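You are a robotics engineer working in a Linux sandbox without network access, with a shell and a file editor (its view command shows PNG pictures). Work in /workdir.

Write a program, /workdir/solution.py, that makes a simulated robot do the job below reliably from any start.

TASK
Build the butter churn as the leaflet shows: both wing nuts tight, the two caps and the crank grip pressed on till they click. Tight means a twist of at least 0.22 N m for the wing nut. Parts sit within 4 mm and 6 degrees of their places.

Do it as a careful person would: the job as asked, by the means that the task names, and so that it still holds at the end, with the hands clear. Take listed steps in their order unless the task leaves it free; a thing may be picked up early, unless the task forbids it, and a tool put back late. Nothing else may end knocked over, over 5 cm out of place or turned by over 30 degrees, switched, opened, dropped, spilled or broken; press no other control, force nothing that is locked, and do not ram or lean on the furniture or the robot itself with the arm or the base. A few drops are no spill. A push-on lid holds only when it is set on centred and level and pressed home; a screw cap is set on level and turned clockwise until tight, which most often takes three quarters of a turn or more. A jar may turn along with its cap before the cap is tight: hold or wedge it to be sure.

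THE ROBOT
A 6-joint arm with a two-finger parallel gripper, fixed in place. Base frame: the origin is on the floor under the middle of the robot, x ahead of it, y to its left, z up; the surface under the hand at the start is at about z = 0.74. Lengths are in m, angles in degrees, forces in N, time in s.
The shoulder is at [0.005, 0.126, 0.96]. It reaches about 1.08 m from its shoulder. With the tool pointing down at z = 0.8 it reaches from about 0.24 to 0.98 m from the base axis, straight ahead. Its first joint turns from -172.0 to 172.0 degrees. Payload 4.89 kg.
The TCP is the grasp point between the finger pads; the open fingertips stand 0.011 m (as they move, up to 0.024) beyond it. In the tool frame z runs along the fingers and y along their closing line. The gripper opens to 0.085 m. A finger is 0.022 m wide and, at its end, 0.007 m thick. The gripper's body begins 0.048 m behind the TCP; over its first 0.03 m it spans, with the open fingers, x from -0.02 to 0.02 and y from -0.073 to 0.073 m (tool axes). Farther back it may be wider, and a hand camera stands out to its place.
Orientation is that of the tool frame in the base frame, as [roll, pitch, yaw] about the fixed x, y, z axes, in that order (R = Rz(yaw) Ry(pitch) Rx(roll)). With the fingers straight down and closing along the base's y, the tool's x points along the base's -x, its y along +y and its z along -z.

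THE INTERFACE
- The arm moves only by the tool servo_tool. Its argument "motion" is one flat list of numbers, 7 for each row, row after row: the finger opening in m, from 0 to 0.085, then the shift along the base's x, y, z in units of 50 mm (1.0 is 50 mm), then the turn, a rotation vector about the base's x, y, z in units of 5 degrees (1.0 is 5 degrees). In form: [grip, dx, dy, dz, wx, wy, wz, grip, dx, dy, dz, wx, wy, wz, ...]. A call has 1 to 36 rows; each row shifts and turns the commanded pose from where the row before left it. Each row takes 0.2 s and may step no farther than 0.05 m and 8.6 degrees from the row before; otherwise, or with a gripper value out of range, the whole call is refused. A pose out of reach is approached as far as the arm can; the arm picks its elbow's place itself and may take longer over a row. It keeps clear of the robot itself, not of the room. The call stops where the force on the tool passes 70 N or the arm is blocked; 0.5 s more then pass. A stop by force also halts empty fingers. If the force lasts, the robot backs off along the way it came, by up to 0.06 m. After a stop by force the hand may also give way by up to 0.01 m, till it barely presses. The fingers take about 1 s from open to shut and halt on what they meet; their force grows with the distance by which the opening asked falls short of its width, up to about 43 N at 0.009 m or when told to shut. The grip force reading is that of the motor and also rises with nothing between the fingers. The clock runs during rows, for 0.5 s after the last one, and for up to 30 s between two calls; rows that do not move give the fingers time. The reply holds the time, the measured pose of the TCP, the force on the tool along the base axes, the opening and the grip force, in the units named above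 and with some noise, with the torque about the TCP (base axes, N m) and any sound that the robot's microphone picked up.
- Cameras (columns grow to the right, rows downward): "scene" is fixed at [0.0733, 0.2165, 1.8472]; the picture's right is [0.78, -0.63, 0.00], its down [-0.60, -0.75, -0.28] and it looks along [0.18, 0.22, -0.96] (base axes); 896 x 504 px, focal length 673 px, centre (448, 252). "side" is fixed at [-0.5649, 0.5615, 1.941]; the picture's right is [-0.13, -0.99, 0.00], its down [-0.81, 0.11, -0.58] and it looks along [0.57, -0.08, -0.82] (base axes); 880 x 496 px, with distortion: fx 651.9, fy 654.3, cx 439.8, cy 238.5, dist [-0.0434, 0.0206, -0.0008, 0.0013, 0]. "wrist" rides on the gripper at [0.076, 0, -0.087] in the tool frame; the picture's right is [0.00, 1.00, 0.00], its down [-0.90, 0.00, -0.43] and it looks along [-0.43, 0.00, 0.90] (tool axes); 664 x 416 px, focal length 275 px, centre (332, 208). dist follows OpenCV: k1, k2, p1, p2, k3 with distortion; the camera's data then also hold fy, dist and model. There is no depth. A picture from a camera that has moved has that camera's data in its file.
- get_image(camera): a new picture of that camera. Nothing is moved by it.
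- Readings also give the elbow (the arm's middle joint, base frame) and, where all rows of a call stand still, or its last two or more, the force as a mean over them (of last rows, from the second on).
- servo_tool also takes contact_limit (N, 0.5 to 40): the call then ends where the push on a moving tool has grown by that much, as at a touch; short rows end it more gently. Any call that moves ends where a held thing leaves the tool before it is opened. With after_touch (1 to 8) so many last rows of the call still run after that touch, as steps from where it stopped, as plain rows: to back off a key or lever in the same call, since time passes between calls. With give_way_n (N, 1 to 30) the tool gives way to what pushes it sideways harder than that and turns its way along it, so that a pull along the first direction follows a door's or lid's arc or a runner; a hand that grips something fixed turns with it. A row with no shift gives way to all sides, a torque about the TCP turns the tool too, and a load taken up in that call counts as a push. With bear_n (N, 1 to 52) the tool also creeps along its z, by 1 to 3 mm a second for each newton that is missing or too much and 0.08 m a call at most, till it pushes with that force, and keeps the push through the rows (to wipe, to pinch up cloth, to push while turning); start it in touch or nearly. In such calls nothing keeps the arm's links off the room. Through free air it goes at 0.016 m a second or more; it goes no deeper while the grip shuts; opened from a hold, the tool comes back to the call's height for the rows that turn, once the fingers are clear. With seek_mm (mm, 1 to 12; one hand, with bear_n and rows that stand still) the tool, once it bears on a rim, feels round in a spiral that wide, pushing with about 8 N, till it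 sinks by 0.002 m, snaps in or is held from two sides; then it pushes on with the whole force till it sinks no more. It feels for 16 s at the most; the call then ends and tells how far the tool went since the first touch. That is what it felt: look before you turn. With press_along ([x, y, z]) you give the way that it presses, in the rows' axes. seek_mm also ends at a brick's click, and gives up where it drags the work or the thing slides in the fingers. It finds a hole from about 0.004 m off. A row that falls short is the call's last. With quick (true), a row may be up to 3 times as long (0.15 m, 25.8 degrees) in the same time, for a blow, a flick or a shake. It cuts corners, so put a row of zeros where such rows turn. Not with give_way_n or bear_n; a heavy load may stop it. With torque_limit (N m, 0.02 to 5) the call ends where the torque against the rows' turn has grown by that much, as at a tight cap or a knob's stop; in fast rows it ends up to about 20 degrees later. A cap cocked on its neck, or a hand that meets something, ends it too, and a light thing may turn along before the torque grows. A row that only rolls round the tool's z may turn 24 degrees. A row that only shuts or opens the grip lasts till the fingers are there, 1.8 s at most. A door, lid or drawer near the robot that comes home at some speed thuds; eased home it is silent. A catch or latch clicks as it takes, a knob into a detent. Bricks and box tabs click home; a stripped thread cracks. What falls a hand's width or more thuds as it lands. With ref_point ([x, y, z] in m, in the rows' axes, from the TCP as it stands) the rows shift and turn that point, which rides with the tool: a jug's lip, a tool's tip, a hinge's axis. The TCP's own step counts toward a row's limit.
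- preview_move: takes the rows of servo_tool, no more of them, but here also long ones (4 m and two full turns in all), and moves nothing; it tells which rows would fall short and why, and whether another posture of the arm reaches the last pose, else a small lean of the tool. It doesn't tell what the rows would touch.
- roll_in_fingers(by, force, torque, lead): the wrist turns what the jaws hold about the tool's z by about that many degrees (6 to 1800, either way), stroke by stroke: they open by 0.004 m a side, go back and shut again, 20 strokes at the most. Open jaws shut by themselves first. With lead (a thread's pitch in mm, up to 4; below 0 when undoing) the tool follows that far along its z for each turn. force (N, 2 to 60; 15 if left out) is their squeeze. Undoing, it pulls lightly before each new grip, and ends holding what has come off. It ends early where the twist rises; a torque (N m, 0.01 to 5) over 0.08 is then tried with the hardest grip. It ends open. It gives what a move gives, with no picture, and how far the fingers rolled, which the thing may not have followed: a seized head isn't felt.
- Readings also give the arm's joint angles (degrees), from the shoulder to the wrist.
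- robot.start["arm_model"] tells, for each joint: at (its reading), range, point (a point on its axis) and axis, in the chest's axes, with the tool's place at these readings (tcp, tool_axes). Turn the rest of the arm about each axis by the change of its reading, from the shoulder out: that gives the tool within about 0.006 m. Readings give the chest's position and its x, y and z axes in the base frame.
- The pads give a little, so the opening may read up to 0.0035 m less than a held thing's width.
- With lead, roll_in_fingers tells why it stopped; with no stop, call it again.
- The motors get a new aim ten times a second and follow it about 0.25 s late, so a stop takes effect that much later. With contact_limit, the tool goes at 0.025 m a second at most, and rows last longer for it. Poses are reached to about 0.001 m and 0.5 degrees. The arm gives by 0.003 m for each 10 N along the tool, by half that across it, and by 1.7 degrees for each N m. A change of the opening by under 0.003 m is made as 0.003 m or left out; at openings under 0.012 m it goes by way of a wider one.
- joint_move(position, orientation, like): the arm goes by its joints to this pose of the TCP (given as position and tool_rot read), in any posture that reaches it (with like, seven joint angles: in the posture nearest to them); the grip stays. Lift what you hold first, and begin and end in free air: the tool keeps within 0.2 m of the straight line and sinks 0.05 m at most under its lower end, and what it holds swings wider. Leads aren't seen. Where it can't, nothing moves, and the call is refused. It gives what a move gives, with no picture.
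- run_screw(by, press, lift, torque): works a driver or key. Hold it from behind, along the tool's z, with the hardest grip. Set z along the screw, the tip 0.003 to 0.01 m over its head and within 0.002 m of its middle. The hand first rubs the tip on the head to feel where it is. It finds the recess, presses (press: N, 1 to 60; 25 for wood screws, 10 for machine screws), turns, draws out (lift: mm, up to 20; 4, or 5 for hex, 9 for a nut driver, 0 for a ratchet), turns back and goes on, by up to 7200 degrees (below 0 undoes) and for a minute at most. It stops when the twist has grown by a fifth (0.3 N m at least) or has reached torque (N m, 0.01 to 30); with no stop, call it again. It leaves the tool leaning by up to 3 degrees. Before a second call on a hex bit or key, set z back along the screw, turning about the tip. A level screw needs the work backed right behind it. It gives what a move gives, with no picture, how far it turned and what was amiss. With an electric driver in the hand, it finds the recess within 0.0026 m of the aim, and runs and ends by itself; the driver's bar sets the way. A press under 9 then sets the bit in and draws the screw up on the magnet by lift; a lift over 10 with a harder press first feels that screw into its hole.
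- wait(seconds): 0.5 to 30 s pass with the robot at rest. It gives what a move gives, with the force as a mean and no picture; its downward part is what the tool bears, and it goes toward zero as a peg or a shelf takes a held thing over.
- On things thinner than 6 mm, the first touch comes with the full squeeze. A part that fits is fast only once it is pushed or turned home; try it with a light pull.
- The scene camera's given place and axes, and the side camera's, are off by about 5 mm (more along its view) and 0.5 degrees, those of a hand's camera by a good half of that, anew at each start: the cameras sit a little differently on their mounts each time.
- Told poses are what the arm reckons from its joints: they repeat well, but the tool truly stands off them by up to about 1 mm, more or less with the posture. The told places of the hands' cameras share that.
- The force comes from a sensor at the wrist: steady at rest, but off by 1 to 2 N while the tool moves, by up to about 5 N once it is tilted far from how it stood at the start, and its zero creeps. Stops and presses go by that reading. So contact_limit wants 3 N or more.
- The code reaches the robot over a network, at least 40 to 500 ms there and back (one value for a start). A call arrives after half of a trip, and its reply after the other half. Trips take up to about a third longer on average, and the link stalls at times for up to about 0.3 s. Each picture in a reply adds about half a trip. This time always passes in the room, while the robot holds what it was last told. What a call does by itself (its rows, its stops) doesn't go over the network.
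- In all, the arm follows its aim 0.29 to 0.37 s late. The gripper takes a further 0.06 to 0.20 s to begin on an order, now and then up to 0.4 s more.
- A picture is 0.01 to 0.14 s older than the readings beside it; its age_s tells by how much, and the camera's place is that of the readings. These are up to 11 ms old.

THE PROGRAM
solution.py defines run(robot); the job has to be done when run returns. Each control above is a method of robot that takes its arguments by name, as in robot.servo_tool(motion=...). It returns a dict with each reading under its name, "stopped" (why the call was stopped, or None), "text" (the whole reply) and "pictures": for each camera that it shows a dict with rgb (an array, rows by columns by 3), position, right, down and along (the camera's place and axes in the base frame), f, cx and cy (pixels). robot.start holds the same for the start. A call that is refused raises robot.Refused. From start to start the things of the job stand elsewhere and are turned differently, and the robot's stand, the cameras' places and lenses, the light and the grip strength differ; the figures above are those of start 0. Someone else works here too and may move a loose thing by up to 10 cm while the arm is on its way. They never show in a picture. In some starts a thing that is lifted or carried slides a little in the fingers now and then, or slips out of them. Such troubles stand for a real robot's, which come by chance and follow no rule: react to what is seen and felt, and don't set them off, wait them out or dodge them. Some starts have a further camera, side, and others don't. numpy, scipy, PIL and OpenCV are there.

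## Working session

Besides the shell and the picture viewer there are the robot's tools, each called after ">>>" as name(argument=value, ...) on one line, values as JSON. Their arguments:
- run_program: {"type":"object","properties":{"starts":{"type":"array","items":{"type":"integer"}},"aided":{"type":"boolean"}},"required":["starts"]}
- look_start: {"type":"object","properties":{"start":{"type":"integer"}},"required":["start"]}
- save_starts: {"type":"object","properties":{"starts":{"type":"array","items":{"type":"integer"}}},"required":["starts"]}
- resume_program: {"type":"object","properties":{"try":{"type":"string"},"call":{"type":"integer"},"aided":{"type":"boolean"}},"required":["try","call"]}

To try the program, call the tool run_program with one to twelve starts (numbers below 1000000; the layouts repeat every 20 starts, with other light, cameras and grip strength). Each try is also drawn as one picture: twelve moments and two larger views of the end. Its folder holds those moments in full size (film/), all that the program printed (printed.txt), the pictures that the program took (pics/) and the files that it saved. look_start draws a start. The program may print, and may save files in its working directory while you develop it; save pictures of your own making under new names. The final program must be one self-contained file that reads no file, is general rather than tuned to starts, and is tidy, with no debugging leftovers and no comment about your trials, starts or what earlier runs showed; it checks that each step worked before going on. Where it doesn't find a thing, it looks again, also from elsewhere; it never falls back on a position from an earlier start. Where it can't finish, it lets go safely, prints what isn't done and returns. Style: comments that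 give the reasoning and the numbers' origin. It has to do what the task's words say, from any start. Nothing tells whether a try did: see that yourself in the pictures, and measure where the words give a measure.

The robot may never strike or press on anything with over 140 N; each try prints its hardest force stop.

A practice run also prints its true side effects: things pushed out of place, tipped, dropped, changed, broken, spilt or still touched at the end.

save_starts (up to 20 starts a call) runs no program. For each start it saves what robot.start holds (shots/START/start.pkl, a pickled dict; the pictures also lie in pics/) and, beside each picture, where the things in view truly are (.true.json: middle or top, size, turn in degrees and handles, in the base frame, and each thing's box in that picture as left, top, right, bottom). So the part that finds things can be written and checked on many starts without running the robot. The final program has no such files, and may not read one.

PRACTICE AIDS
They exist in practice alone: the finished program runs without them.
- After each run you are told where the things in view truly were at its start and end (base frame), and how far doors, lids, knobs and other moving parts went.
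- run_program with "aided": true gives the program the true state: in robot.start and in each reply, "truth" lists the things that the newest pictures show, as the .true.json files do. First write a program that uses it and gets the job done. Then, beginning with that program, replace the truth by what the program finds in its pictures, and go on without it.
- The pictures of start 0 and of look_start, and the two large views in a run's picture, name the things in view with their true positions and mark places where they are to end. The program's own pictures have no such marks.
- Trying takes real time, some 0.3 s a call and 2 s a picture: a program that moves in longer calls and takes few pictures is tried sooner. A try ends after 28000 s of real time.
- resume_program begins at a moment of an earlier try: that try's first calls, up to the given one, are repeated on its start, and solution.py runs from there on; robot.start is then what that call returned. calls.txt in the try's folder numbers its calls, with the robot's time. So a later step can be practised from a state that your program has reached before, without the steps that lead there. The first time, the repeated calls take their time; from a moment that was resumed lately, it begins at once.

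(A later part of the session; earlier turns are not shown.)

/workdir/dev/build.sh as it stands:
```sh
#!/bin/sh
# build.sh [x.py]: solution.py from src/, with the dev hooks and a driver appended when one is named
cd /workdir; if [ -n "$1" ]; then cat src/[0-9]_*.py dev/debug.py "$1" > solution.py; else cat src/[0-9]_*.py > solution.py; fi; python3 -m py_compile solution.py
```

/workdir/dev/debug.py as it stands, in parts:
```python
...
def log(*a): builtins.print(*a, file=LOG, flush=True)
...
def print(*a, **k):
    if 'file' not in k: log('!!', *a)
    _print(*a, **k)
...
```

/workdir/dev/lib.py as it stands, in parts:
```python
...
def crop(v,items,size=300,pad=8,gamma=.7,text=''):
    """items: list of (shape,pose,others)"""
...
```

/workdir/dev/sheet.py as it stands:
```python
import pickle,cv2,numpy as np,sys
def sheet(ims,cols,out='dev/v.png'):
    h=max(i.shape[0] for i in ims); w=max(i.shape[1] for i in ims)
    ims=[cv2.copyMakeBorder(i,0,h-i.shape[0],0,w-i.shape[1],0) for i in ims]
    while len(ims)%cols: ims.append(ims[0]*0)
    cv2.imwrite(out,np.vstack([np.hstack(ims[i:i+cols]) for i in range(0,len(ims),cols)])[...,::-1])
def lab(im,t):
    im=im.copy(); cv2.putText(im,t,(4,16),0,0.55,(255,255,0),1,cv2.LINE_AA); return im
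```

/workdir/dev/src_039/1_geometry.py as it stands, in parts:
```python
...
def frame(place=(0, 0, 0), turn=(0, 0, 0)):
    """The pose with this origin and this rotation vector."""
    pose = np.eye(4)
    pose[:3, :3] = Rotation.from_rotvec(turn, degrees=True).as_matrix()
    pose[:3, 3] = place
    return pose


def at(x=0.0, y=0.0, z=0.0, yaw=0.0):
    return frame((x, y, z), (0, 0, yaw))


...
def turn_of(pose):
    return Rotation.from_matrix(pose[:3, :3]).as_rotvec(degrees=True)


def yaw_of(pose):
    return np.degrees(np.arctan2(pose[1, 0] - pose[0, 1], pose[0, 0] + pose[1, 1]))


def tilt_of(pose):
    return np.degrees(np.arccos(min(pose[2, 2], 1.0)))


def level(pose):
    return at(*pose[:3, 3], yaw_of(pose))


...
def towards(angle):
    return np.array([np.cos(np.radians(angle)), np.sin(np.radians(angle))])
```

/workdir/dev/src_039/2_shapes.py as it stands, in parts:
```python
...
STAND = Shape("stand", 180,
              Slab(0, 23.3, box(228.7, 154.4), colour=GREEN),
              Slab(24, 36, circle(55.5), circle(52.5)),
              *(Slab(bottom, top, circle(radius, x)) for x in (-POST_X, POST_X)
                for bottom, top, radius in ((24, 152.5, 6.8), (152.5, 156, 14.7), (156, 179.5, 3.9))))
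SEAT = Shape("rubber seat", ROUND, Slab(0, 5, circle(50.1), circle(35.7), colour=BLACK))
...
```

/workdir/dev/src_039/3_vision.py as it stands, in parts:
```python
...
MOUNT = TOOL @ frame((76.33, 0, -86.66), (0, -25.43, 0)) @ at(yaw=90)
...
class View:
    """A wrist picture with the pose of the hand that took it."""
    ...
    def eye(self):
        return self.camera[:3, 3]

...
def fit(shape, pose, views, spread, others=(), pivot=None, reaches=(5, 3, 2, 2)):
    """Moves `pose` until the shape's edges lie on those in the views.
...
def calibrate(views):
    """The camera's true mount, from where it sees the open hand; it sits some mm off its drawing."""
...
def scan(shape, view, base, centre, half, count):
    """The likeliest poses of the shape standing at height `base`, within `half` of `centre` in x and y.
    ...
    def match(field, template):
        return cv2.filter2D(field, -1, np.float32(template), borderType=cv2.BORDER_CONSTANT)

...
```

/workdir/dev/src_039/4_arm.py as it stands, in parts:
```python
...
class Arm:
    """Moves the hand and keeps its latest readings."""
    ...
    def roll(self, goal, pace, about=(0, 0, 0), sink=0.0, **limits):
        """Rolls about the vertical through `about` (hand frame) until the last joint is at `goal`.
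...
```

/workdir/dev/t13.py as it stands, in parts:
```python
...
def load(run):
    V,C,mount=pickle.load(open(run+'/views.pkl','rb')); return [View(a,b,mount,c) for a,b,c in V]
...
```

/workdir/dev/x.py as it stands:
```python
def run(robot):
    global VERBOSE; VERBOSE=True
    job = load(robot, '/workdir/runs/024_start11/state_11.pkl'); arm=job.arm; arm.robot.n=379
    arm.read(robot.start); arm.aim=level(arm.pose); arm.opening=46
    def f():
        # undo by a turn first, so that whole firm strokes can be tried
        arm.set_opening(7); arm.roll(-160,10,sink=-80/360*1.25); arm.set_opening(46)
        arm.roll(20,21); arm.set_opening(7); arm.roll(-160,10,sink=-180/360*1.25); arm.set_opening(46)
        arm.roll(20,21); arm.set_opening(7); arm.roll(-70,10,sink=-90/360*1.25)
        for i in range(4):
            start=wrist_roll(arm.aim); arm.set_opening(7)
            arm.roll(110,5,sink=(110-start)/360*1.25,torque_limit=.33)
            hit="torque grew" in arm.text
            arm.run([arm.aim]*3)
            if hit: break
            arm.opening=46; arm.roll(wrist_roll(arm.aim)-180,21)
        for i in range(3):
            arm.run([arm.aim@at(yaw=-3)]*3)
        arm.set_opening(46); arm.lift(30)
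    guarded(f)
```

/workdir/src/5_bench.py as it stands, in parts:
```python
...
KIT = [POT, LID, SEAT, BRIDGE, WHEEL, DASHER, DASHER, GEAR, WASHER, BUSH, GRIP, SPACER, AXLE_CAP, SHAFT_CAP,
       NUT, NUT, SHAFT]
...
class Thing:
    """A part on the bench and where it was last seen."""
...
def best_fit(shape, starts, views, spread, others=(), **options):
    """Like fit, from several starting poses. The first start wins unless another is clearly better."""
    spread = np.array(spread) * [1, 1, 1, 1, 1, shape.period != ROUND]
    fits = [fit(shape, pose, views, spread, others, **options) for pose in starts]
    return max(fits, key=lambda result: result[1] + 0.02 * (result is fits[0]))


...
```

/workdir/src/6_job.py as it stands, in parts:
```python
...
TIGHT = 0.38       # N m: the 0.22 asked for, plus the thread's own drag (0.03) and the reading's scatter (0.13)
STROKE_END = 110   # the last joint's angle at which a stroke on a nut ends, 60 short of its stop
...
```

```bash
cd /workdir/runs; awk '/##### wing nut/{n++} n==1' 040_start411/log.txt | cut -c1-260 | head -90
```

```text
##### wing nut
  124 find wing nut v[91] 0.59 [641.58 299.77 743.85  -0.    -0.    22.68] d [ 0.11 -0.19 -0.   -0.    0.   -0.91]
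  125 pick wing nut v[91, 92] 0.56 [641.56 299.76 744.02  -0.     0.    22.94] d [-0.02 -0.02  0.17 -0.    0.    0.26]
  126 pick wing nut v[92] 0.54 [641.54 299.72 744.06  -0.     0.    23.17] d [-0.02 -0.04  0.04  0.    0.    0.22]
   #290 servo {'contact_limit': 6} [641.3 299.9 770.5] yaw 0.5 F [-0.5, -1.0, 0.4] T [0.15, -0.07, -0.01] w 33.3 0.0 
   short pick -0.4 [-0.26  0.14]
  127 check_hold wing nut v[93] 0.42 [  0.52   0.2  -26.13  -0.07   0.2   23.56] d [ 0.26  0.2   0.25 -0.07  0.2   1.12]
  128 check_hold wing nut v[93] 0.48 [ -0.25   0.12 -26.07   0.69   4.91  22.47] d [-0.51  0.12  0.31  0.69  4.91  0.03]
  129 check_hold wing nut v[94] 0.42 [  0.56   0.17 -26.18  -0.15   0.33  23.57] d [ 0.04 -0.03 -0.04 -0.08  0.14  0.01]
  130 check_hold wing nut v[94] 0.43 [  0.94   0.04 -27.07  -0.3    1.47  23.15] d [ 0.42 -0.16 -0.93 -0.23  1.27 -0.41]
  131 line_up stand v[94] 0.62 [456.33 492.25 739.79  -0.    -0.   -41.1 ] d [-0.57  1.18 -0.02 -0.    0.   -0.44]
  132 check_hold wing nut v[95] 0.41 [  0.58   0.09 -26.18  -0.28   0.39  23.01] d [ 0.02 -0.09 -0.   -0.13  0.05 -0.56]
  133 check_hold wing nut v[95] 0.42 [  0.32  -0.1  -26.01  -0.02   1.45  24.94] d [-0.24 -0.27  0.17  0.13  1.11  1.37]
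  134 line_up stand v[95] 0.48 [456.3  492.   739.79  -0.    -0.   -41.06] d [-0.03 -0.25  0.   -0.    0.    0.04]
   #301 servo {'contact_limit': 5} [521.6 435.2 941.7] yaw 120.8 F [0.0, -0.8, 0.4] T [0.06, -0.09, -0.03] w 16.5 36.6 ['stopped in row 7: TOUCH']
   short lower 2.0 [ 0.6  -0.47]
   #303 servo {'torque_limit': 0.38} [521.2 435.2 940.9] yaw -78.3 F [3.4, -4.1, 1.8] T [-0.02, -0.14, 0.02] w 16.5 36.1 
   #313 servo {'torque_limit': 0.38} [521.6 434.2 934.9] yaw -78.2 F [3.4, -4.3, 0.1] T [0.11, 0.05, 0.01] w 16.5 31.1 
   #316 servo {'torque_limit': 0.38} [521.3 434.4 934.3] yaw -78.3 F [3.9, -3.8, 0.1] T [-0.03, 0.08, 0.02] w 16.5 33.2 
   #319 servo {'torque_limit': 0.38} [521.6 434.5 934.6] yaw -78.4 F [3.4, -4.3, 0.4] T [0.12, 0.04, 0.01] w 16.5 34.6 
   #322 servo {'torque_limit': 0.38} [521.5 434.5 934. ] yaw -78.6 F [3.9, -4.2, 0.4] T [0.0, -0.15, 0.0] w 16.5 32.6 
   #325 servo {'torque_limit': 0.38} [521.6 434.7 934.4] yaw -78.4 F [3.0, -3.8, 0.2] T [0.08, -0.08, 0.02] w 16.5 33.2 
   #328 servo {'torque_limit': 0.38} [521.5 434.4 934.7] yaw -78.5 F [3.2, -4.6, 0.3] T [-0.03, -0.12, 0.02] w 16.5 32.5 
   #331 servo {'torque_limit': 0.38} [521.5 434.5 934.4] yaw -78.2 F [3.2, -4.3, 0.3] T [-0.01, -0.18, 0.01] w 16.5 32.6 
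   #334 servo {'torque_limit': 0.38} [521.6 434.4 934.8] yaw -78.7 F [2.9, -4.1, 0.4] T [0.1, -0.03, 0.0] w 16.5 32.4 
   #337 servo {'torque_limit': 0.38} [521.4 434.5 934.1] yaw -78.5 F [3.3, -4.4, -0.2] T [0.06, -0.2, 0.01] w 16.5 32.5 
   #340 servo {'torque_limit': 0.38} [521.4 434.2 934.2] yaw -78.6 F [4.1, -4.3, 0.4] T [0.0, -0.14, 0.01] w 16.5 32.3 
   #343 servo {'torque_limit': 0.38} [520.1 434.2 934.4] yaw -63.6 F [0.2, -1.2, 0.3] T [0.06, -0.02, -0.04] w 33.5 39.2 ['stopped in row 20: the torque grew by the amount asked; the commanded pose is now the measured one']
!! The wing nut: it has not taken its thread.
  135 find wing nut v[96] 0.53 [520.57 434.83 914.89  -0.    -0.     9.32] d [ 0.17 -1.33 -0.1  -0.   -0.   50.42]
  136 pick wing nut v[96, 97] 0.55 [520.37 434.65 910.02  -0.     0.     9.35] d [-0.2  -0.19 -4.87 -0.    0.    0.03]
  137 pick wing nut v[97] 0.49 [519.9  434.54 909.83  -0.    -0.     9.55] d [-0.47 -0.11 -0.2   0.   -0.    0.2 ]
   #356 servo {'contact_limit': 6} [520.8 435.2 936.5] yaw -13.1 F [0.3, -0.6, 0.5] T [0.1, 0.03, -0.02] w 33.3 0.0 
   short pick -0.4 [0.43 0.55]
   #358 servo {} [520.5 434.9 961.5] yaw -13.1 F [-1.58, 0.03, -9.55] T [0.13, -0.03, -0.03] w 6.5 0.1 ['stopped in row 7: the held thing left the tool; the commanded pose is now the measured one']
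!! The wing nut: a move was cut short (stopped in row 7: the held thing left the tool; the commanded pose is now the measured one).
  138 find wing nut v[98] 0.69 [529.1  426.7  909.93   0.     0.   167.15] d [  8.73  -7.94  -0.09   0.    -0.   157.8 ]
  139 find wing nut v[99] 0.66 [529.74 426.53 909.9    0.     0.   166.2 ] d [ 0.63 -0.17 -0.04 -0.   -0.   -0.95]
  140 pick wing nut v[99, 100] 0.56 [529.73 426.59 908.96   0.    -0.   166.42] d [-0.01  0.05 -0.94  0.   -0.    0.22]
  141 pick wing nut v[100] 0.43 [529.69 426.62 909.03   0.    -0.   166.7 ] d [-0.05  0.04  0.07  0.   -0.    0.28]
   #370 servo {'contact_limit': 6} [529.8 426.7 935.5] yaw -36.2 F [-0.2, -0.4, -0.1] T [0.08, -0.03, -0.04] w 33.5 0.0 
   short pick -0.3 [0.07 0.11]
   #372 servo {} [529.5 426.5 960.8] yaw -36.2 F [-1.32, -0.59, -4.1] T [0.18, 0.0, -0.02] w 6.7 0.0 ['stopped in row 7: the held thing left the tool; the commanded pose is now the measured one']
!! The wing nut: a move was cut short (stopped in row 7: the held thing left the tool; the commanded pose is now the measured one).
  142 find wing nut v[101] 0.64 [535.95 420.08 908.95  -0.    -0.   148.57] d [  6.22  -6.51  -0.01  -0.    -0.   -17.85]
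  143 find wing nut v[102] 0.59 [535.92 420.44 908.94  -0.    -0.   149.34] d [-0.03  0.36 -0.01 -0.    0.    0.77]
  144 pick wing nut v[102, 103] 0.58 [535.85 420.41 907.58  -0.    -0.   149.06] d [-0.07 -0.03 -1.36 -0.    0.   -0.28]
  145 pick wing nut v[103] 0.56 [535.85 420.35 907.65  -0.    -0.   148.85] d [-0.   -0.06  0.06 -0.    0.   -0.21]
   #384 servo {'contact_limit': 6} [536.1 420.7 934.8] yaw 126.6 F [0.1, -1.3, 0.3] T [0.21, 0.01, -0.03] w 32.8 0.1 
   short pick 0.3 [0.25 0.29]
   #386 servo {} [535.6 420.7 959.9] yaw 126.6 F [-0.2, -1.0, -0.4] T [0.16, -0.03, -0.04] w 8.0 0.2 ['stopped in row 6: the held thing left the tool; the commanded pose is now the measured one']
!! The wing nut: a move was cut short (stopped in row 6: the held thing left the tool; the commanded pose is now the measured one).
  146 find wing nut v[104] 0.52 [536.15 420.39 907.64  -0.    -0.   137.24] d [  0.3   -0.02   0.06  -0.    -0.   -11.82]
  147 pick wing nut v[104, 105] 0.49 [536.19 420.29 907.15  -0.    -0.   137.59] d [ 0.05 -0.1  -0.49 -0.   -0.    0.35]
  148 pick wing nut v[105] 0.48 [536.1  420.12 907.26  -0.    -0.   137.87] d [-0.09 -0.17  0.11 -0.   -0.    0.29]
   #396 servo {'contact_limit': 6} [536.1 420.6 933.9] yaw 115.0 F [0.0, -0.9, 0.4] T [0.16, -0.01, -0.02] w 32.8 0.0 
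   short pick -0.1 [-0.09  0.31]
   #398 servo {} [536.1 420.2 959.3] yaw 115.1 F [0.3, -1.4, -0.1] T [0.2, 0.03, -0.03] w 4.7 0.0 ['stopped in row 6: the held thing left the tool; the commanded pose is now the measured one']
!! The wing nut: a move was cut short (stopped in row 6: the held thing left the tool; the commanded pose is now the measured one).
  149 find wing nut v[106] 0.48 [536.13 419.84 907.22  -0.    -0.   130.64] d [-0.06 -0.46  0.07 -0.   -0.   -6.95]
  150 pick wing nut v[106, 107] 0.47 [536.17 419.79 907.81  -0.    -0.   129.96] d [ 0.03 -0.04  0.59 -0.   -0.   -0.68]
  151 pick wing nut v[107] 0.46 [536.14 419.67 907.88  -0.    -0.   129.77] d [-0.03 -0.13  0.07 -0.   -0.   -0.19]
   #409 servo {'contact_limit': 6} [536.6 419.6 934.9] yaw 107.7 F [-0.1, -1.1, 0.1] T [0.19, -0.02, -0.03] w 32.5 0.0 
   short pick 0.2 [ 0.43 -0.19]
   #411 servo {} [536.4 420.  960.2] yaw 107.6 F [-0.01, -1.4, -2.13] T [0.19, 0.06, -0.02] w 7.3 0.0 ['stopped in row 7: the held thing left the tool; the commanded pose is now the measured one']
!! The wing nut: a move was cut short (stopped in row 7: the held thing left the tool; the commanded pose is now the measured one).
!! Given up: the wing nut could not be built in. Not built in: wing nut, wing nut, small gear, crank wheel, black cap, yellow cap, crank grip.
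== end call 415 real 1104 sim clock: 940.0 clicks 0
```

```bash
cd /workdir; grep -n TIGHT dev/src_033b/6_job.py | head -2; for r in runs/036_start* runs/040_start407; do echo $r; grep "torque grew" $r/log.txt | sed -e 's/\[.stopped in/ /' -e 's/: the torque grew.*//' -e "s/servo {'torque_limit': /lim /" | cut -c1-170; done | head -80
```

```text
59:TIGHT = 0.38       # N m: the 0.22 asked for, plus the thread's own drag (0.03) and the reading's scatter (0.13)
347:            arm.roll(STROKE_END, 8, self.in_hand[:3, 3], sink, torque_limit=TIGHT)
runs/036_start304
   #328 lim 0.38} [512.7 401.1 935.3] yaw 83.5 F [0.2, -0.8, 0.2] T [0.1, 0.01, 0.03] w 16.7 31.6   row 4
   #331 lim 0.38} [512.6 401.  935.3] yaw 80.1 F [0.5, -1.1, -0.2] T [0.06, 0.06, 0.1] w 16.7 32.2   row 4
   #397 lim 0.38} [400.7 529.4 934.9] yaw 91.3 F [0.2, -0.3, 0.3] T [0.05, 0.03, -0.03] w 16.3 31.6   row 5
   #400 lim 0.38} [400.7 529.3 934.9] yaw 87.4 F [0.7, -0.7, 0.3] T [0.08, 0.09, 0.11] w 16.7 32.0   row 4
runs/036_start309
   #336 lim 0.38} [512.3 386.7 934. ] yaw -81.4 F [0.2, 0.5, 0.4] T [-0.08, -0.03, 0.04] w 16.8 29.0   row 19
   #339 lim 0.38} [512.3 386.8 934.1] yaw 96.5 F [0.1, 0.6, -0.1] T [-0.06, -0.02, 0.03] w 16.8 32.9   row 4
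   #404 lim 0.38} [378.6 491.3 934.4] yaw 101.0 F [-0.4, 0.5, 0.3] T [-0.06, -0.07, -0.06] w 16.4 27.8   row 4
   #407 lim 0.38} [378.5 491.3 934.4] yaw 96.5 F [-1.0, 0.7, 0.1] T [-0.09, -0.14, 0.01] w 16.8 29.5   row 4
runs/036_start312
   #335 lim 0.38} [392.4 431.3 935.3] yaw 82.8 F [0.8, 1.4, 0.0] T [-0.07, 0.06, -0.11] w 16.5 30.5   row 5
   #338 lim 0.38} [392.5 431.2 935.3] yaw 80.2 F [0.7, 0.5, 0.0] T [-0.01, 0.05, 0.01] w 16.8 31.3   row 4
   #403 lim 0.38} [307.9 579.1 935.3] yaw 81.6 F [0.5, 0.5, 0.1] T [-0.07, 0.06, -0.15] w 16.5 31.0   row 7
   #406 lim 0.38} [307.9 579.  935.3] yaw 78.6 F [0.1, -0.3, 0.4] T [-0.01, -0.01, 0.03] w 16.8 30.8   row 4
runs/036_start313
   #329 lim 0.38} [473.4 452.2 934.8] yaw 89.7 F [-0.2, 0.5, 0.0] T [0.06, -0.12, -0.01] w 16.4 33.0   row 4
   #332 lim 0.38} [473.4 452.  934.9] yaw 87.3 F [-0.4, -0.4, 0.2] T [0.04, -0.09, 0.09] w 16.8 34.0   row 4
   #399 lim 0.38} [353.8 573.6 934.7] yaw 96.5 F [-0.5, 0.8, 0.2] T [-0.01, -0.12, -0.03] w 16.4 34.1   row 5
   #402 lim 0.38} [353.8 573.4 934.7] yaw 93.6 F [-0.5, -0.1, 0.6] T [-0.02, -0.13, 0.09] w 16.8 33.9   row 4
runs/036_start314
   #329 lim 0.38} [429.7 527.3 936.4] yaw 93.7 F [-0.3, -0.7, 0.6] T [0.12, -0.09, 0.02] w 16.8 26.7   row 4
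   #332 lim 0.38} [429.7 527.3 936.4] yaw 90.2 F [-0.3, -0.1, 0.4] T [0.01, -0.01, 0.0] w 16.8 26.7   row 4
   #400 lim 0.38} [318.3 655.9 935.8] yaw 91.4 F [-0.5, -0.5, 0.6] T [0.05, -0.09, -0.02] w 16.8 26.2   row 6
   #403 lim 0.38} [318.3 655.8 935.8] yaw 87.7 F [-0.2, -1.1, 0.8] T [0.14, -0.01, 0.05] w 16.8 27.5   row 4
runs/036_start315
   #341 lim 0.38} [425.2 539.5 935. ] yaw 100.2 F [0.5, -0.5, 0.4] T [0.08, 0.05, -0.03] w 16.3 35.2   row 4
   #344 lim 0.38} [425.2 539.4 935. ] yaw 96.4 F [-0.1, -0.2, -0.3] T [0.01, 0.0, 0.09] w 16.6 37.0   row 4
   #421 lim 0.38} [286.2 635.9 935.2] yaw 109.9 F [0.3, -0.8, -0.2] T [0.04, 0.03, 0.02] w 16.6 36.2   row 4
   #424 lim 0.38} [286.  636.3 935.3] yaw 107.0 F [0.5, -0.7, 0.0] T [0.06, 0.06, 0.1] w 16.6 36.0   row 4
runs/036_start317
   #327 lim 0.38} [485.4 432.3 934.7] yaw 88.6 F [0.3, 0.4, 0.3] T [0.12, -0.03, -0.09] w 16.4 36.4   row 4
   #330 lim 0.38} [485.4 432.1 934.7] yaw 86.7 F [-0.1, -0.4, -0.1] T [0.05, -0.02, 0.05] w 16.8 37.0   row 4
   #394 lim 0.38} [363.6 549.9 934.3] yaw 100.2 F [-1.2, -0.6, 0.1] T [0.06, -0.14, -0.13] w 16.4 37.1   row 4
   #397 lim 0.38} [363.6 550.  934.3] yaw 97.9 F [-0.8, -0.6, 0.0] T [0.09, -0.11, 0.0] w 16.8 36.8   row 4
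runs/036_start319
   #336 lim 0.38} [310.6 401.1 935.4] yaw 86.9 F [0.4, 1.8, 1.0] T [-0.05, 0.02, -0.04] w 16.4 30.6   row 5
   #339 lim 0.38} [310.4 400.4 935.4] yaw 82.3 F [1.2, -0.8, 1.7] T [0.03, 0.16, 0.15] w 16.8 30.9   row 5
runs/036_start320
   #340 lim 0.38} [342.2 369.7 935.1] yaw -72.1 F [0.0, 0.0, 0.3] T [0.03, -0.03, 0.1] w 16.7 35.5   row 19
   #343 lim 0.38} [342.1 369.4 935.4] yaw 101.4 F [-0.4, -0.4, 0.2] T [-0.01, -0.08, 0.13] w 16.7 35.3   row 5
   #411 lim 0.38} [202.6 464.7 935.1] yaw 108.5 F [0.0, -0.8, 0.3] T [0.03, 0.05, 0.02] w 16.4 35.4   row 4
   #414 lim 0.38} [202.4 465.2 935.2] yaw 104.7 F [0.1, 0.1, 0.5] T [0.01, 0.08, 0.14] w 16.7 35.8   row 4
runs/036_start322
   #343 lim 0.38} [606.9 442.2 934.5] yaw 82.4 F [0.1, 0.0, 0.1] T [-0.01, 0.0, -0.01] w 16.8 30.0   row 4
   #346 lim 0.38} [606.9 442.3 934.5] yaw 78.6 F [0.0, 0.0, 0.2] T [-0.01, -0.05, 0.07] w 16.8 31.9   row 4
   #414 lim 0.38} [493.5 569.5 934.7] yaw 93.9 F [0.1, -0.2, -0.3] T [0.02, 0.01, -0.05] w 16.4 31.1   row 4
   #417 lim 0.38} [493.5 569.3 934.7] yaw 89.6 F [-0.5, -0.4, -0.2] T [-0.02, -0.1, 0.06] w 16.8 31.5   row 4
runs/036_start325
   #337 lim 0.38} [513.2 477.1 934.2] yaw -65.5 F [0.4, 0.0, -0.3] T [-0.01, 0.04, -0.07] w 16.4 33.6   row 19
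   #340 lim 0.38} [513.2 477.1 934.5] yaw 110.5 F [0.3, -0.2, -0.3] T [-0.01, 0.04, 0.05] w 16.8 34.4   row 4
   #407 lim 0.38} [364.7 559.3 934.2] yaw 105.5 F [-0.2, -0.2, -0.2] T [0.01, 0.0, -0.12] w 16.4 33.4   row 4
   #410 lim 0.38} [364.6 559.4 934.2] yaw 101.1 F [0.0, 0.5, 0.0] T [-0.06, 0.0, 0.02] w 16.8 34.4   row 4
runs/036_start327
   #337 lim 0.38} [316.5 424.  935.9] yaw 91.0 F [0.0, 0.2, 1.2] T [0.01, -0.02, -0.16] w 16.4 33.2   row 5
   #340 lim 0.38} [316.6 424.  935.9] yaw 87.8 F [-0.6, 0.5, 0.7] T [-0.08, -0.08, 0.02] w 16.8 33.1   row 4
   #406 lim 0.38} [208.6 554.3 935.9] yaw 92.2 F [0.2, 0.1, 1.2] T [-0.05, 0.01, -0.05] w 16.4 34.0   row 6
   #409 lim 0.38} [208.6 554.2 935.9] yaw 88.5 F [0.3, 0.1, 1.1] T [-0.05, 0.03, 0.01] w 16.8 33.3   row 4
runs/040_start407
   #331 lim 0.38} [317.6 425.1 935.5] yaw 90.0 F [-0.3, 1.3, 0.4] T [0.04, 0.0, -0.04] w 16.5 26.4   row 5
   #334 lim 0.38} [317.6 424.8 935.6] yaw 87.2 F [0.3, 0.0, 0.4] T [0.02, 0.03, 0.1] w 16.8 27.7   row 4
   #398 lim 0.38} [209.2 555.9 935.6] yaw 91.6 F [0.9, 1.9, 0.8] T [-0.01, 0.08, -0.01] w 16.8 26.3   row 6
   #401 lim 0.38} [209.1 555.6 935.6] yaw 88.7 F [0.8, -0.1, 0.8] T [0.07, 0.12, 0.09] w 16.8 27.1   row 4
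```

```bash
cd /workdir/dev; python3 - <<'E'
import glob,numpy as np,json
from PIL import Image
from sheet import sheet,lab
ims=[]
for run,ns in (('039_start407',(397,455,458)),):
    for n in ns: ims.append(lab(np.array(Image.open(f'/workdir/runs/{run}/pics/{n:03d}_wrist.png').convert('RGB')),f'407 {n}'))
import pickle
V=pickle.load(open('/workdir/runs/040_start411/views.pkl','rb'))[0]
ims.append(lab(V[96][0]['rgb'],'411 v96'))
sheet(ims,2,'/workdir/dev/v.png')
E
```

```text
(no output)
```

View /workdir/dev/v.png

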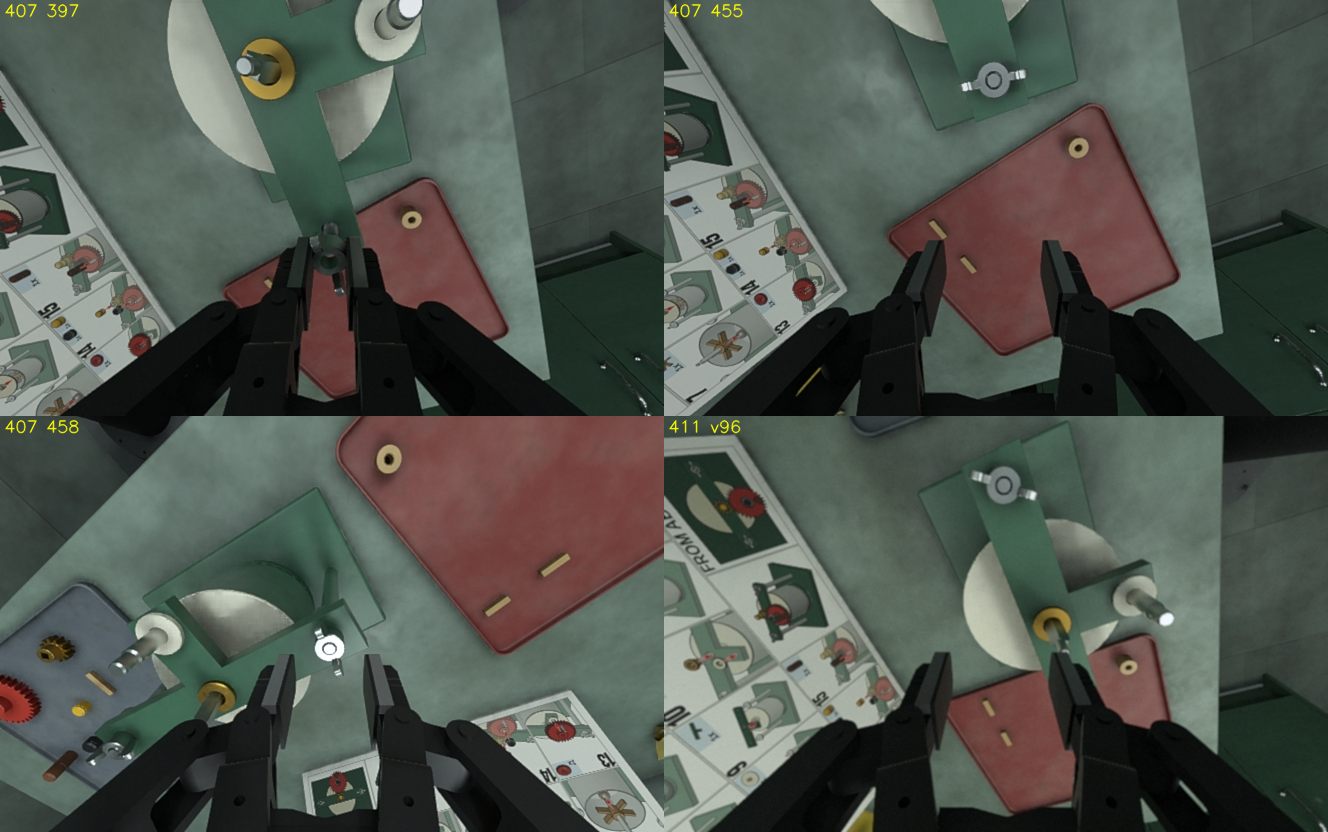

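```bash
cd /workdir/dev; sed -n '338,346p' ../runs/040_start411/calls.txt; cat > x5.py <<'E'
def run(robot):
    arm = Arm(robot); arm.opening = 7
    def rd(tag):
        t = [l for l in arm.text.split('\n') if l.startswith(('ft_torque', 'gripper_force', 'ft_force', 'heard', 'stopped'))]
        print(tag, round(yaw_of(arm.pose), 1), 'w', round(arm.width, 1), ' '.join(x.split(':')[1][:30] for x in t))
    rd('start')
    for k in range(18):
        arm.run([arm.aim @ at(yaw=-10)] * 2); rd(k)
        if arm.width > 20: break
E
./build.sh dev/x5.py
```

```text
338 788.6 s servo_tool
339 790.9 s servo_tool
340 795.9 s servo_tool
341 799.8 s servo_tool
342 802.0 s servo_tool
343 806.8 s servo_tool
344 810.0 s servo_tool
345 812.1 s servo_tool
346 814.0 s servo_tool
```

>>> resume_program(try="040_start411", call=342)

```text
start 411: the program ran to its end; ended at 826 s after 18 calls; force stops 0; side effects: ch nut1 is still touched; picture: runs/041_start411/film.png
truly, at the start (base frame, m): churn stand middle [0.457, 0.49, 0.83], turned -41.0 degrees; rubber seat middle [0.375, 0.728, 0.754], turned -40.0 degrees; churn pot middle [0.256, 0.823, 0.796], turned -40.0 degrees; square shaft middle [0.269, 0.549, 0.83], turned -40.0 degrees; wooden dasher middle [0.215, 0.609, 0.754], turned -40.0 degrees; wooden dasher middle [0.301, 0.649, 0.754], turned -40.0 degrees; wooden spacer middle [0.486, 0.245, 0.754], turned -47.0 degrees; splash lid middle [0.15, 0.703, 0.754], turned -40.0 degrees; churn bridge middle [0.807, 0.338, 0.774], turned 177.0 degrees; flanged bush middle [0.534, 0.29, 0.75], turned -47.0 degrees; small gear middle [0.534, 0.194, 0.756], turned -47.0 degrees; thrust washer middle [0.582, 0.239, 0.754], turned -47.0 degrees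; crank wheel middle [0.638, 0.106, 0.761], turned -47.0 degrees; wing nut middle [0.592, 0.338, 0.753], turned 23.0 degrees; wing nut middle [0.642, 0.299, 0.753], turned 23.0 degrees; shaft cap middle [0.632, 0.208, 0.751], turned -47.0 degrees
truly, at the end (base frame, m): churn stand middle [0.457, 0.49, 0.83], turned -41.0 degrees; rubber seat middle [0.457, 0.49, 0.766], turned 177.0 degrees; churn pot middle [0.456, 0.49, 0.821], turned -107.0 degrees; square shaft middle [0.457, 0.49, 0.859], turned -131.0 degrees; wooden dasher middle [0.457, 0.49, 0.845], turned -41.0 degrees; wooden dasher middle [0.456, 0.49, 0.805], turned -42.0 degrees; wooden spacer middle [0.457, 0.49, 0.825], turned -6.0 degrees; splash lid middle [0.457, 0.49, 0.878], turned -63.0 degrees; churn bridge middle [0.44, 0.472, 0.921], turned -40.0 degrees; flanged bush middle [0.457, 0.491, 0.906], turned 17.0 degrees; small gear middle [0.534, 0.194, 0.756], turned -47.0 degrees; thrust washer middle [0.422, 0.451, 0.91], turned -24.0 degrees; crank wheel middle [0.638, 0.106, 0.761], turned -47.0 degrees; wing nut middle [0.592, 0.338, 0.753], turned 23.0 degrees; wing nut middle [0.521, 0.435, 0.917], turned 130.0 degrees; shaft cap middle [0.632, 0.208, 0.751], turned -47.0 degrees
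start 101.3 w 16.5  [3.1, 0.0, 0.4]  [0.15, -0.05, -0.02]  32.7
0 91.6 w 16.5  [4.7, -0.6, 0.4]  [0.19, 0.03, 0.01]  32.6
1 81.5 w 16.5  [4.2, -0.8, 0.2]  [0.22, -0.05, 0.01]  32.7
2 71.6 w 16.5  [4.9, -0.2, -0.2]  [0.14, 0.01, 0.01]  31.8
3 61.6 w 16.5  [4.6, -0.5, 0.1]  [0.26, -0.08, 0.02]  32.5
4 51.4 w 16.5  [4.5, -0.3, 0.0]  [0.18, 0.01, 0.01]  32.6
5 41.3 w 16.5  [4.1, 0.0, 0.2]  [0.17, -0.07, 0.0]  32.1
6 31.5 w 16.5  [4.1, 0.1, 0.3]  [0.1, -0.06, 0.01]  32.6
7 21.5 w 16.5  [5.8, -2.3, 0.4]  [0.16, -0.26, 0.0]  32.4
8 11.6 w 16.5  [6.2, -1.9, 0.3]  [-0.01, -0.15, 0.02]  32.7
9 1.5 w 16.5  [6.6, -1.4, 0.1]  [-0.04, -0.08, 0.01]  32.4
10 -8.4 w 16.5  [5.4, -2.4, 0.5]  [0.14, -0.27, 0.01]  32.6
11 -18.3 w 16.5  [3.5, -4.1, 0.3]  [-0.04, -0.14, 0.01]  32.4
12 -28.6 w 16.5  [3.1, -4.1, 0.0]  [-0.09, -0.18, 0.01]  32.1
13 -38.5 w 16.5  [3.6, -4.6, 0.4]  [0.05, -0.13, 0.02]  32.1
14 -48.4 w 16.5  [3.4, -4.3, 0.1]  [-0.05, -0.13, 0.01]  32.4
15 -58.6 w 16.5  [3.3, -4.3, -0.3]  [0.0, -0.2, 0.09]  32.4
16 -68.2 w 16.5  [2.8, -3.9, 0.2]  [0.03, -0.21, 0.23]  32.8
17 -77.8 w 16.8  [2.4, -2.1, 0.2]  [-0.05, -0.1, 0.34]  33.7
```

```bash
cd /workdir/dev; cat > x5.py <<'E'
def run(robot):
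    arm = Arm(robot); arm.opening = 7
    def rd(tag):
        print(tag, round(yaw_of(arm.pose), 1), arm.text[:900].replace('\n', ' | '))
    arm.roll(STROKE_END, 10, torque_limit=TIGHT); rd('a')
E
./build.sh dev/x5.py
```

```text
(no output)
```

>>> resume_program(try="040_start411", call=342)

```text
start 411: the program ran to its end; ended at 807 s after 1 calls; force stops 0; side effects: ch nut1 is still touched; picture: runs/042_start411/film.png
truly, at the start (base frame, m): churn stand middle [0.457, 0.49, 0.83], turned -41.0 degrees; rubber seat middle [0.375, 0.728, 0.754], turned -40.0 degrees; churn pot middle [0.256, 0.823, 0.796], turned -40.0 degrees; square shaft middle [0.269, 0.549, 0.83], turned -40.0 degrees; wooden dasher middle [0.215, 0.609, 0.754], turned -40.0 degrees; wooden dasher middle [0.301, 0.649, 0.754], turned -40.0 degrees; wooden spacer middle [0.486, 0.245, 0.754], turned -47.0 degrees; splash lid middle [0.15, 0.703, 0.754], turned -40.0 degrees; churn bridge middle [0.807, 0.338, 0.774], turned 177.0 degrees; flanged bush middle [0.534, 0.29, 0.75], turned -47.0 degrees; small gear middle [0.534, 0.194, 0.756], turned -47.0 degrees; thrust washer middle [0.582, 0.239, 0.754], turned -47.0 degrees; crank wheel middle [0.638, 0.106, 0.761], turned -47.0 degrees; wing nut middle [0.592, 0.338, 0.753], turned 23.0 degrees; wing nut middle [0.642, 0.299, 0.753], turned 23.0 degrees; shaft cap middle [0.632, 0.208, 0.751], turned -47.0 degrees
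truly, at the end (base frame, m): churn stand middle [0.457, 0.49, 0.83], turned -41.0 degrees; churn pot middle [0.456, 0.49, 0.821], turned -107.0 degrees; square shaft middle [0.457, 0.49, 0.859], turned -131.0 degrees; splash lid middle [0.457, 0.49, 0.878], turned -63.0 degrees; churn bridge middle [0.44, 0.472, 0.921], turned -40.0 degrees; flanged bush middle [0.457, 0.491, 0.906], turned 17.0 degrees; small gear middle [0.534, 0.194, 0.756], turned -47.0 degrees; thrust washer middle [0.422, 0.451, 0.91], turned -24.0 degrees; crank wheel middle [0.638, 0.106, 0.761], turned -47.0 degrees; wing nut middle [0.592, 0.338, 0.753], turned 23.0 degrees; wing nut middle [0.521, 0.435, 0.917], turned 130.0 degrees; shaft cap middle [0.632, 0.208, 0.751], turned -47.0 degrees; axle cap middle [0.705, 0.21, 0.751], turned -47.0 degrees; crank grip middle [0.744, 0.168, 0.765], turned -47.0 degrees; churn gears tray middle [0.649, 0.24, 0.746], turned -47.0 degrees; churn leaflet middle [0.687, 0.722, 0.873], turned -43.0 degrees
a -77.2 clock: 807.1 | position: [0.5213, 0.4352, 0.9346] | tool_rot: [179.9, 0.3, 102.8] | ft_force: [0.5, -1.1, 0.3] | ft_torque: [0.12, -0.02, 0.02] | gripper_width: 0.0168 | gripper_force: 33.1 | joint angles: [31.2, 23.3, 0.0, 92.9, 116.3, 90.3, 108.4] | elbow: [0.2, 0.0931, 1.3501] | joints allow a turn about the tool's z of: [60.0, -280.0] | chest position: [-0.0001, 0.0, 0.96] | chest axes: [[1.0, 0.0, 0.0], [0.0, 1.0, 0.0], [0.0, 0.0, 1.0]] | stopped in row 20: the torque grew by the amount asked; the commanded pose is now the measured one
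```

```bash
cd /workdir/dev; cat ../runs/039_start411/pics/051_wrist.json | head -c 600; echo; cat > t16.py <<'E'
from lib import *
from PIL import Image
def pic(run,n,mount,opening):
    c=json.load(open(f'/workdir/runs/{run}/pics/{n:03d}_wrist.json')); c['rgb']=np.array(Image.open(f'/workdir/runs/{run}/pics/{n:03d}_wrist.png').convert('RGB'))
    C=np.eye(4); C[:3,:3]=Rotation.from_matrix(np.transpose([c['right'],c['down'],c['along']])).as_matrix(); C[:3,3]=1000*np.array(c['position'])
    return View(c,C@inv(MOUNT),mount,opening)
def six(T): return np.r_[T[:3, 3], turn_of(inv(level(T)) @ T)[:2], yaw_of(T)]
if __name__=='__main__':
    run='039_start411'; mount=calibrate([pic(run,n,MOUNT,85) for n in (4,6,9,11,14,16,19,21,24,26)]); print(six(inv(MOUNT)@mount))
    ims=[]; pose=at(375,728,751.5)
    for a,b,o in ((29,33,85),(47,51,31),(57,61,31),(67,71,31),(77,81,31),(87,91,31)):
        top,view=pic(run,a,mount,o),pic(run,b,mount,31)
        pose,s=best_fit(SEAT,[pose,*scan(SEAT,top,pose[2,3],pose[:2,3],15,1)],[top],(2,2,.3,0,0,3)); print(a,'find',f'{s:.2f}',six(pose))
        spread=np.array((2,2,2,0,0,0))
        for fall in (0,8): p,s=fit(SEAT,at(z=-fall)@pose,[top,view],spread,reaches=(4,3,2,2)); print('   ',fall,f'{s:.2f}',six(p))
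        p,s=best_fit(SEAT,[at(z=-f)@pose for f in (0,8)],[top,view],spread,reaches=(4,3,2,2))
        q,s2=fit(SEAT,p,[view],spread/4,reaches=(2,2)); print('    alone',f'{s2:.2f}',six(q))
        q2,s3=fit(SEAT,p,[view],(2,2,2,3,3,0),reaches=(5,3,2,2)); print('    free ',f'{s3:.2f}',six(q2))
        if a in (29,47): ims+=[crop(top,[(SEAT,p,())],330),crop(view,[(SEAT,q,())],330)]
    sheet(ims,4,'v.png')
E
python3 t16.py
```

```text
{"position": [0.2971, 0.706, 0.8714], "right": [0.2586, 0.966, 0.0004], "down": [0.8708, -0.2333, 0.4329], "along": [0.4182, -0.1117, -0.9015], "f": 275.4, "cx": 332.0, "cy": 208.0, "age_s": 0.05}
[-2.75  1.35 -0.46 -0.2   0.17 -0.09]
29 find 0.70 [374.75 727.28 750.74  -0.    -0.    -0.  ]
    0 0.60 [374.42 727.23 750.9   -0.    -0.    -0.  ]
    8 0.60 [374.41 727.23 750.88  -0.    -0.    -0.  ]
    alone 0.59 [373.96 727.32 750.49  -0.    -0.    -0.  ]
    free  0.60 [373.72 727.4  750.25   0.48   0.09   0.  ]
47 find 0.48 [381.8  727.84 749.9   -0.     0.     0.  ]
    0 0.39 [382.05 727.86 749.88  -0.     0.     0.  ]
    8 0.30 [381.24 727.73 742.67  -0.     0.     0.  ]
    alone 0.23 [382.56 727.9  749.91  -0.     0.     0.  ]
    free  0.42 [382.15 727.43 751.97  -3.71  -0.27   0.  ]
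57 find 0.46 [381.28 727.45 748.96  -0.     0.     0.  ]
    0 0.34 [381.06 727.6  746.05  -0.     0.     0.  ]
    8 0.35 [381.07 727.49 744.08  -0.     0.     0.  ]
    alone 0.21 [381.17 727.99 746.25  -0.     0.    -0.  ]
    free  0.48 [381.76 726.94 749.7   -8.58   3.18   0.  ]
67 find 0.43 [381.11 727.46 748.04  -0.     0.     0.  ]
    0 0.34 [381.16 727.55 745.98  -0.     0.     0.  ]
    8 0.32 [380.99 727.55 743.41  -0.     0.     0.  ]
    alone 0.20 [381.62 727.69 745.8   -0.     0.     0.  ]
    free  0.62 [381.84 727.34 750.56  -7.15   5.44  -0.  ]
77 find 0.42 [381.32 727.16 747.3   -0.     0.     0.  ]
    0 0.34 [381.41 727.33 745.83  -0.     0.     0.  ]
    8 0.33 [381.29 727.27 743.25  -0.     0.     0.  ]
    alone 0.19 [382.   727.43 745.55  -0.     0.     0.  ]
    free  0.62 [381.78 727.2  750.51  -7.24   5.42   0.  ]
87 find 0.42 [381.16 727.49 746.71  -0.     0.     0.  ]
    0 0.34 [381.33 727.57 745.61  -0.     0.     0.  ]
    8 0.31 [381.06 727.66 743.05  -0.     0.     0.  ]
    alone 0.20 [381.83 727.59 745.45  -0.     0.     0.  ]
    free  0.60 [381.69 727.19 750.48  -7.22   5.49   0.  ]
```

View /workdir/dev/v.png

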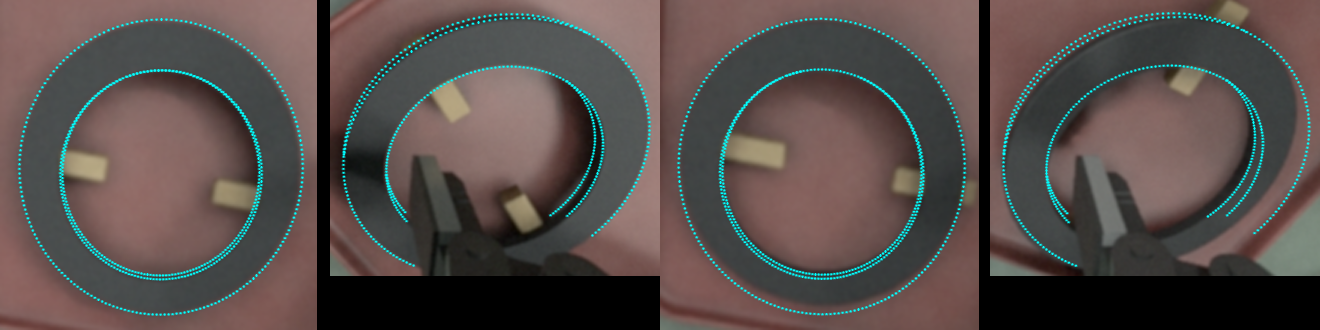

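```bash
cd /workdir/dev
cat > t17.py <<'E'
from lib import *
from multiprocessing import Pool
import re
SH={s.name:s for s in [STAND,*KIT]}
def askew(shape,pose,views,others):
    st=[frame(pose[:3,3],(*9*towards(a),0))@at(yaw=yaw_of(pose)) for a in range(0,360,60)]
    return best_fit(shape,st,views,(2,2,2,4,4,3),others)
def one(run):
    cv2.setNumThreads(1)
    V,C,mount=pickle.load(open(run+'/views.pkl','rb')); out=[]
    for l in open(run+'/log.txt'):
        m=re.match(r'  (\d+) (pick|find) (.*) v\[(.*?)\]',l)
        if not m or (m[2]=='pick' and ',' not in m[4]): continue
        n,name,pose,oth,share,_=C[int(m[1])]
        if name=='shaft': continue
        vs=[View(V[i][0],V[i][1],mount,V[i][2]) for i in map(int,m[4].split(','))]
        t=time.time(); p,s=askew(SH[name],pose,vs,[Thing(SH[k],q) for k,q in oth])
        out.append((m[2],name,share,s-share,tilt_of(p),time.time()-t,run[-3:]))
    return out
if __name__=='__main__':
    R=sum(Pool(2).map(one,sorted(glob.glob('/workdir/runs/036_start*'))+sorted(glob.glob('/workdir/runs/040_start*'))),[])
    for w in ('find','pick'):
      for n in SH:
        a=np.array([r[2:6] for r in R if r[1]==n and r[0]==w])
        if len(a): print(w,f'{n:14s}',len(a),'share min %.2f'%a[:,0].min(),'gain max %.2f mean %.2f'%(a[:,1].max(),a[:,1].mean()),'tilt max %.1f mean %.1f'%(a[:,2].max(),a[:,2].mean()),'t %.1f'%a[:,3].mean())
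    print([(r[0],r[1],r[6],round(r[2],2),round(r[3],2),round(r[4],1)) for r in R if r[3]>.1])
E
time python3 t17.py
```

```text
find pot            14 share min 0.52 gain max 0.18 mean -0.24 tilt max 8.7 mean 3.7 t 0.1
find splash lid     14 share min 0.73 gain max 0.02 mean 0.01 tilt max 0.7 mean 0.4 t 0.0
find rubber seat    14 share min 0.65 gain max 0.06 mean 0.03 tilt max 13.9 mean 6.3 t 0.2
find bridge         14 share min 0.65 gain max 0.01 mean 0.00 tilt max 10.6 mean 2.6 t 0.1
find crank wheel    12 share min 0.75 gain max 0.03 mean 0.01 tilt max 0.6 mean 0.5 t 0.1
find dasher         33 share min 0.03 gain max 0.03 mean 0.01 tilt max 10.9 mean 1.6 t 0.1
find small gear     12 share min 0.74 gain max 0.05 mean 0.02 tilt max 1.2 mean 0.7 t 0.1
find thrust washer  14 share min 0.67 gain max 0.10 mean 0.03 tilt max 7.3 mean 6.4 t 0.1
find flanged bush   16 share min 0.10 gain max 0.06 mean 0.01 tilt max 8.4 mean 2.7 t 0.1
find crank grip     12 share min 0.83 gain max -0.33 mean -0.49 tilt max 10.6 mean 7.5 t 0.0
find spacer         16 share min 0.51 gain max 0.19 mean 0.07 tilt max 5.9 mean 3.3 t 0.1
find black cap      12 share min 0.88 gain max 0.04 mean 0.02 tilt max 4.0 mean 2.9 t 0.0
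find yellow cap     12 share min 0.85 gain max 0.04 mean 0.02 tilt max 4.6 mean 3.8 t 0.0
find wing nut       39 share min 0.00 gain max 0.21 mean 0.05 tilt max 9.0 mean 4.0 t 0.1
pick pot            14 share min 0.51 gain max -0.13 mean -0.31 tilt max 8.9 mean 5.6 t 0.2
pick splash lid     14 share min 0.66 gain max 0.03 mean 0.00 tilt max 0.8 mean 0.3 t 0.1
pick rubber seat    14 share min 0.62 gain max 0.03 mean 0.00 tilt max 1.2 mean 0.5 t 0.3
pick bridge         14 share min 0.68 gain max 0.01 mean -0.00 tilt max 12.1 mean 2.6 t 0.3
pick crank wheel    12 share min 0.75 gain max 0.01 mean 0.00 tilt max 0.4 mean 0.2 t 0.2
pick dasher         30 share min 0.45 gain max 0.02 mean 0.00 tilt max 1.7 mean 0.5 t 0.2
pick small gear     12 share min 0.75 gain max 0.01 mean -0.00 tilt max 0.7 mean 0.5 t 0.1
pick thrust washer  14 share min 0.70 gain max 0.01 mean 0.00 tilt max 1.2 mean 0.7 t 0.1
pick flanged bush   15 share min 0.48 gain max 0.03 mean 0.01 tilt max 3.5 mean 1.8 t 0.2
pick crank grip     12 share min 0.75 gain max -0.27 mean -0.38 tilt max 5.6 mean 4.5 t 0.1
pick spacer         15 share min 0.31 gain max 0.07 mean 0.01 tilt max 2.0 mean 0.9 t 0.1
pick black cap      12 share min 0.74 gain max 0.01 mean 0.01 tilt max 1.4 mean 0.7 t 0.1
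pick yellow cap     12 share min 0.74 gain max 0.02 mean 0.00 tilt max 3.4 mean 1.6 t 0.1
pick wing nut       32 share min 0.47 gain max 0.08 mean 0.01 tilt max 5.5 mean 1.4 t 0.2
[('find', 'spacer', '312', np.float64(0.51), np.float64(0.17), np.float64(5.9)), ('find', 'spacer', '313', np.float64(0.51), np.float64(0.19), np.float64(5.7)), ('find', 'pot', '314', np.float64(0.52), np.float64(0.18), np.float64(0.3)), ('find', 'wing nut', '327', np.float64(0.6), np.float64(0.11), np.float64(6.6)), ('find', 'wing nut', '411', np.float64(0.53), np.float64(0.21), np.float64(4.6)), ('find', 'wing nut', '411', np.float64(0.48), np.float64(0.13), np.float64(4.4))]
real	0m34.759s
user	0m55.085s
sys	0m1.461s
```

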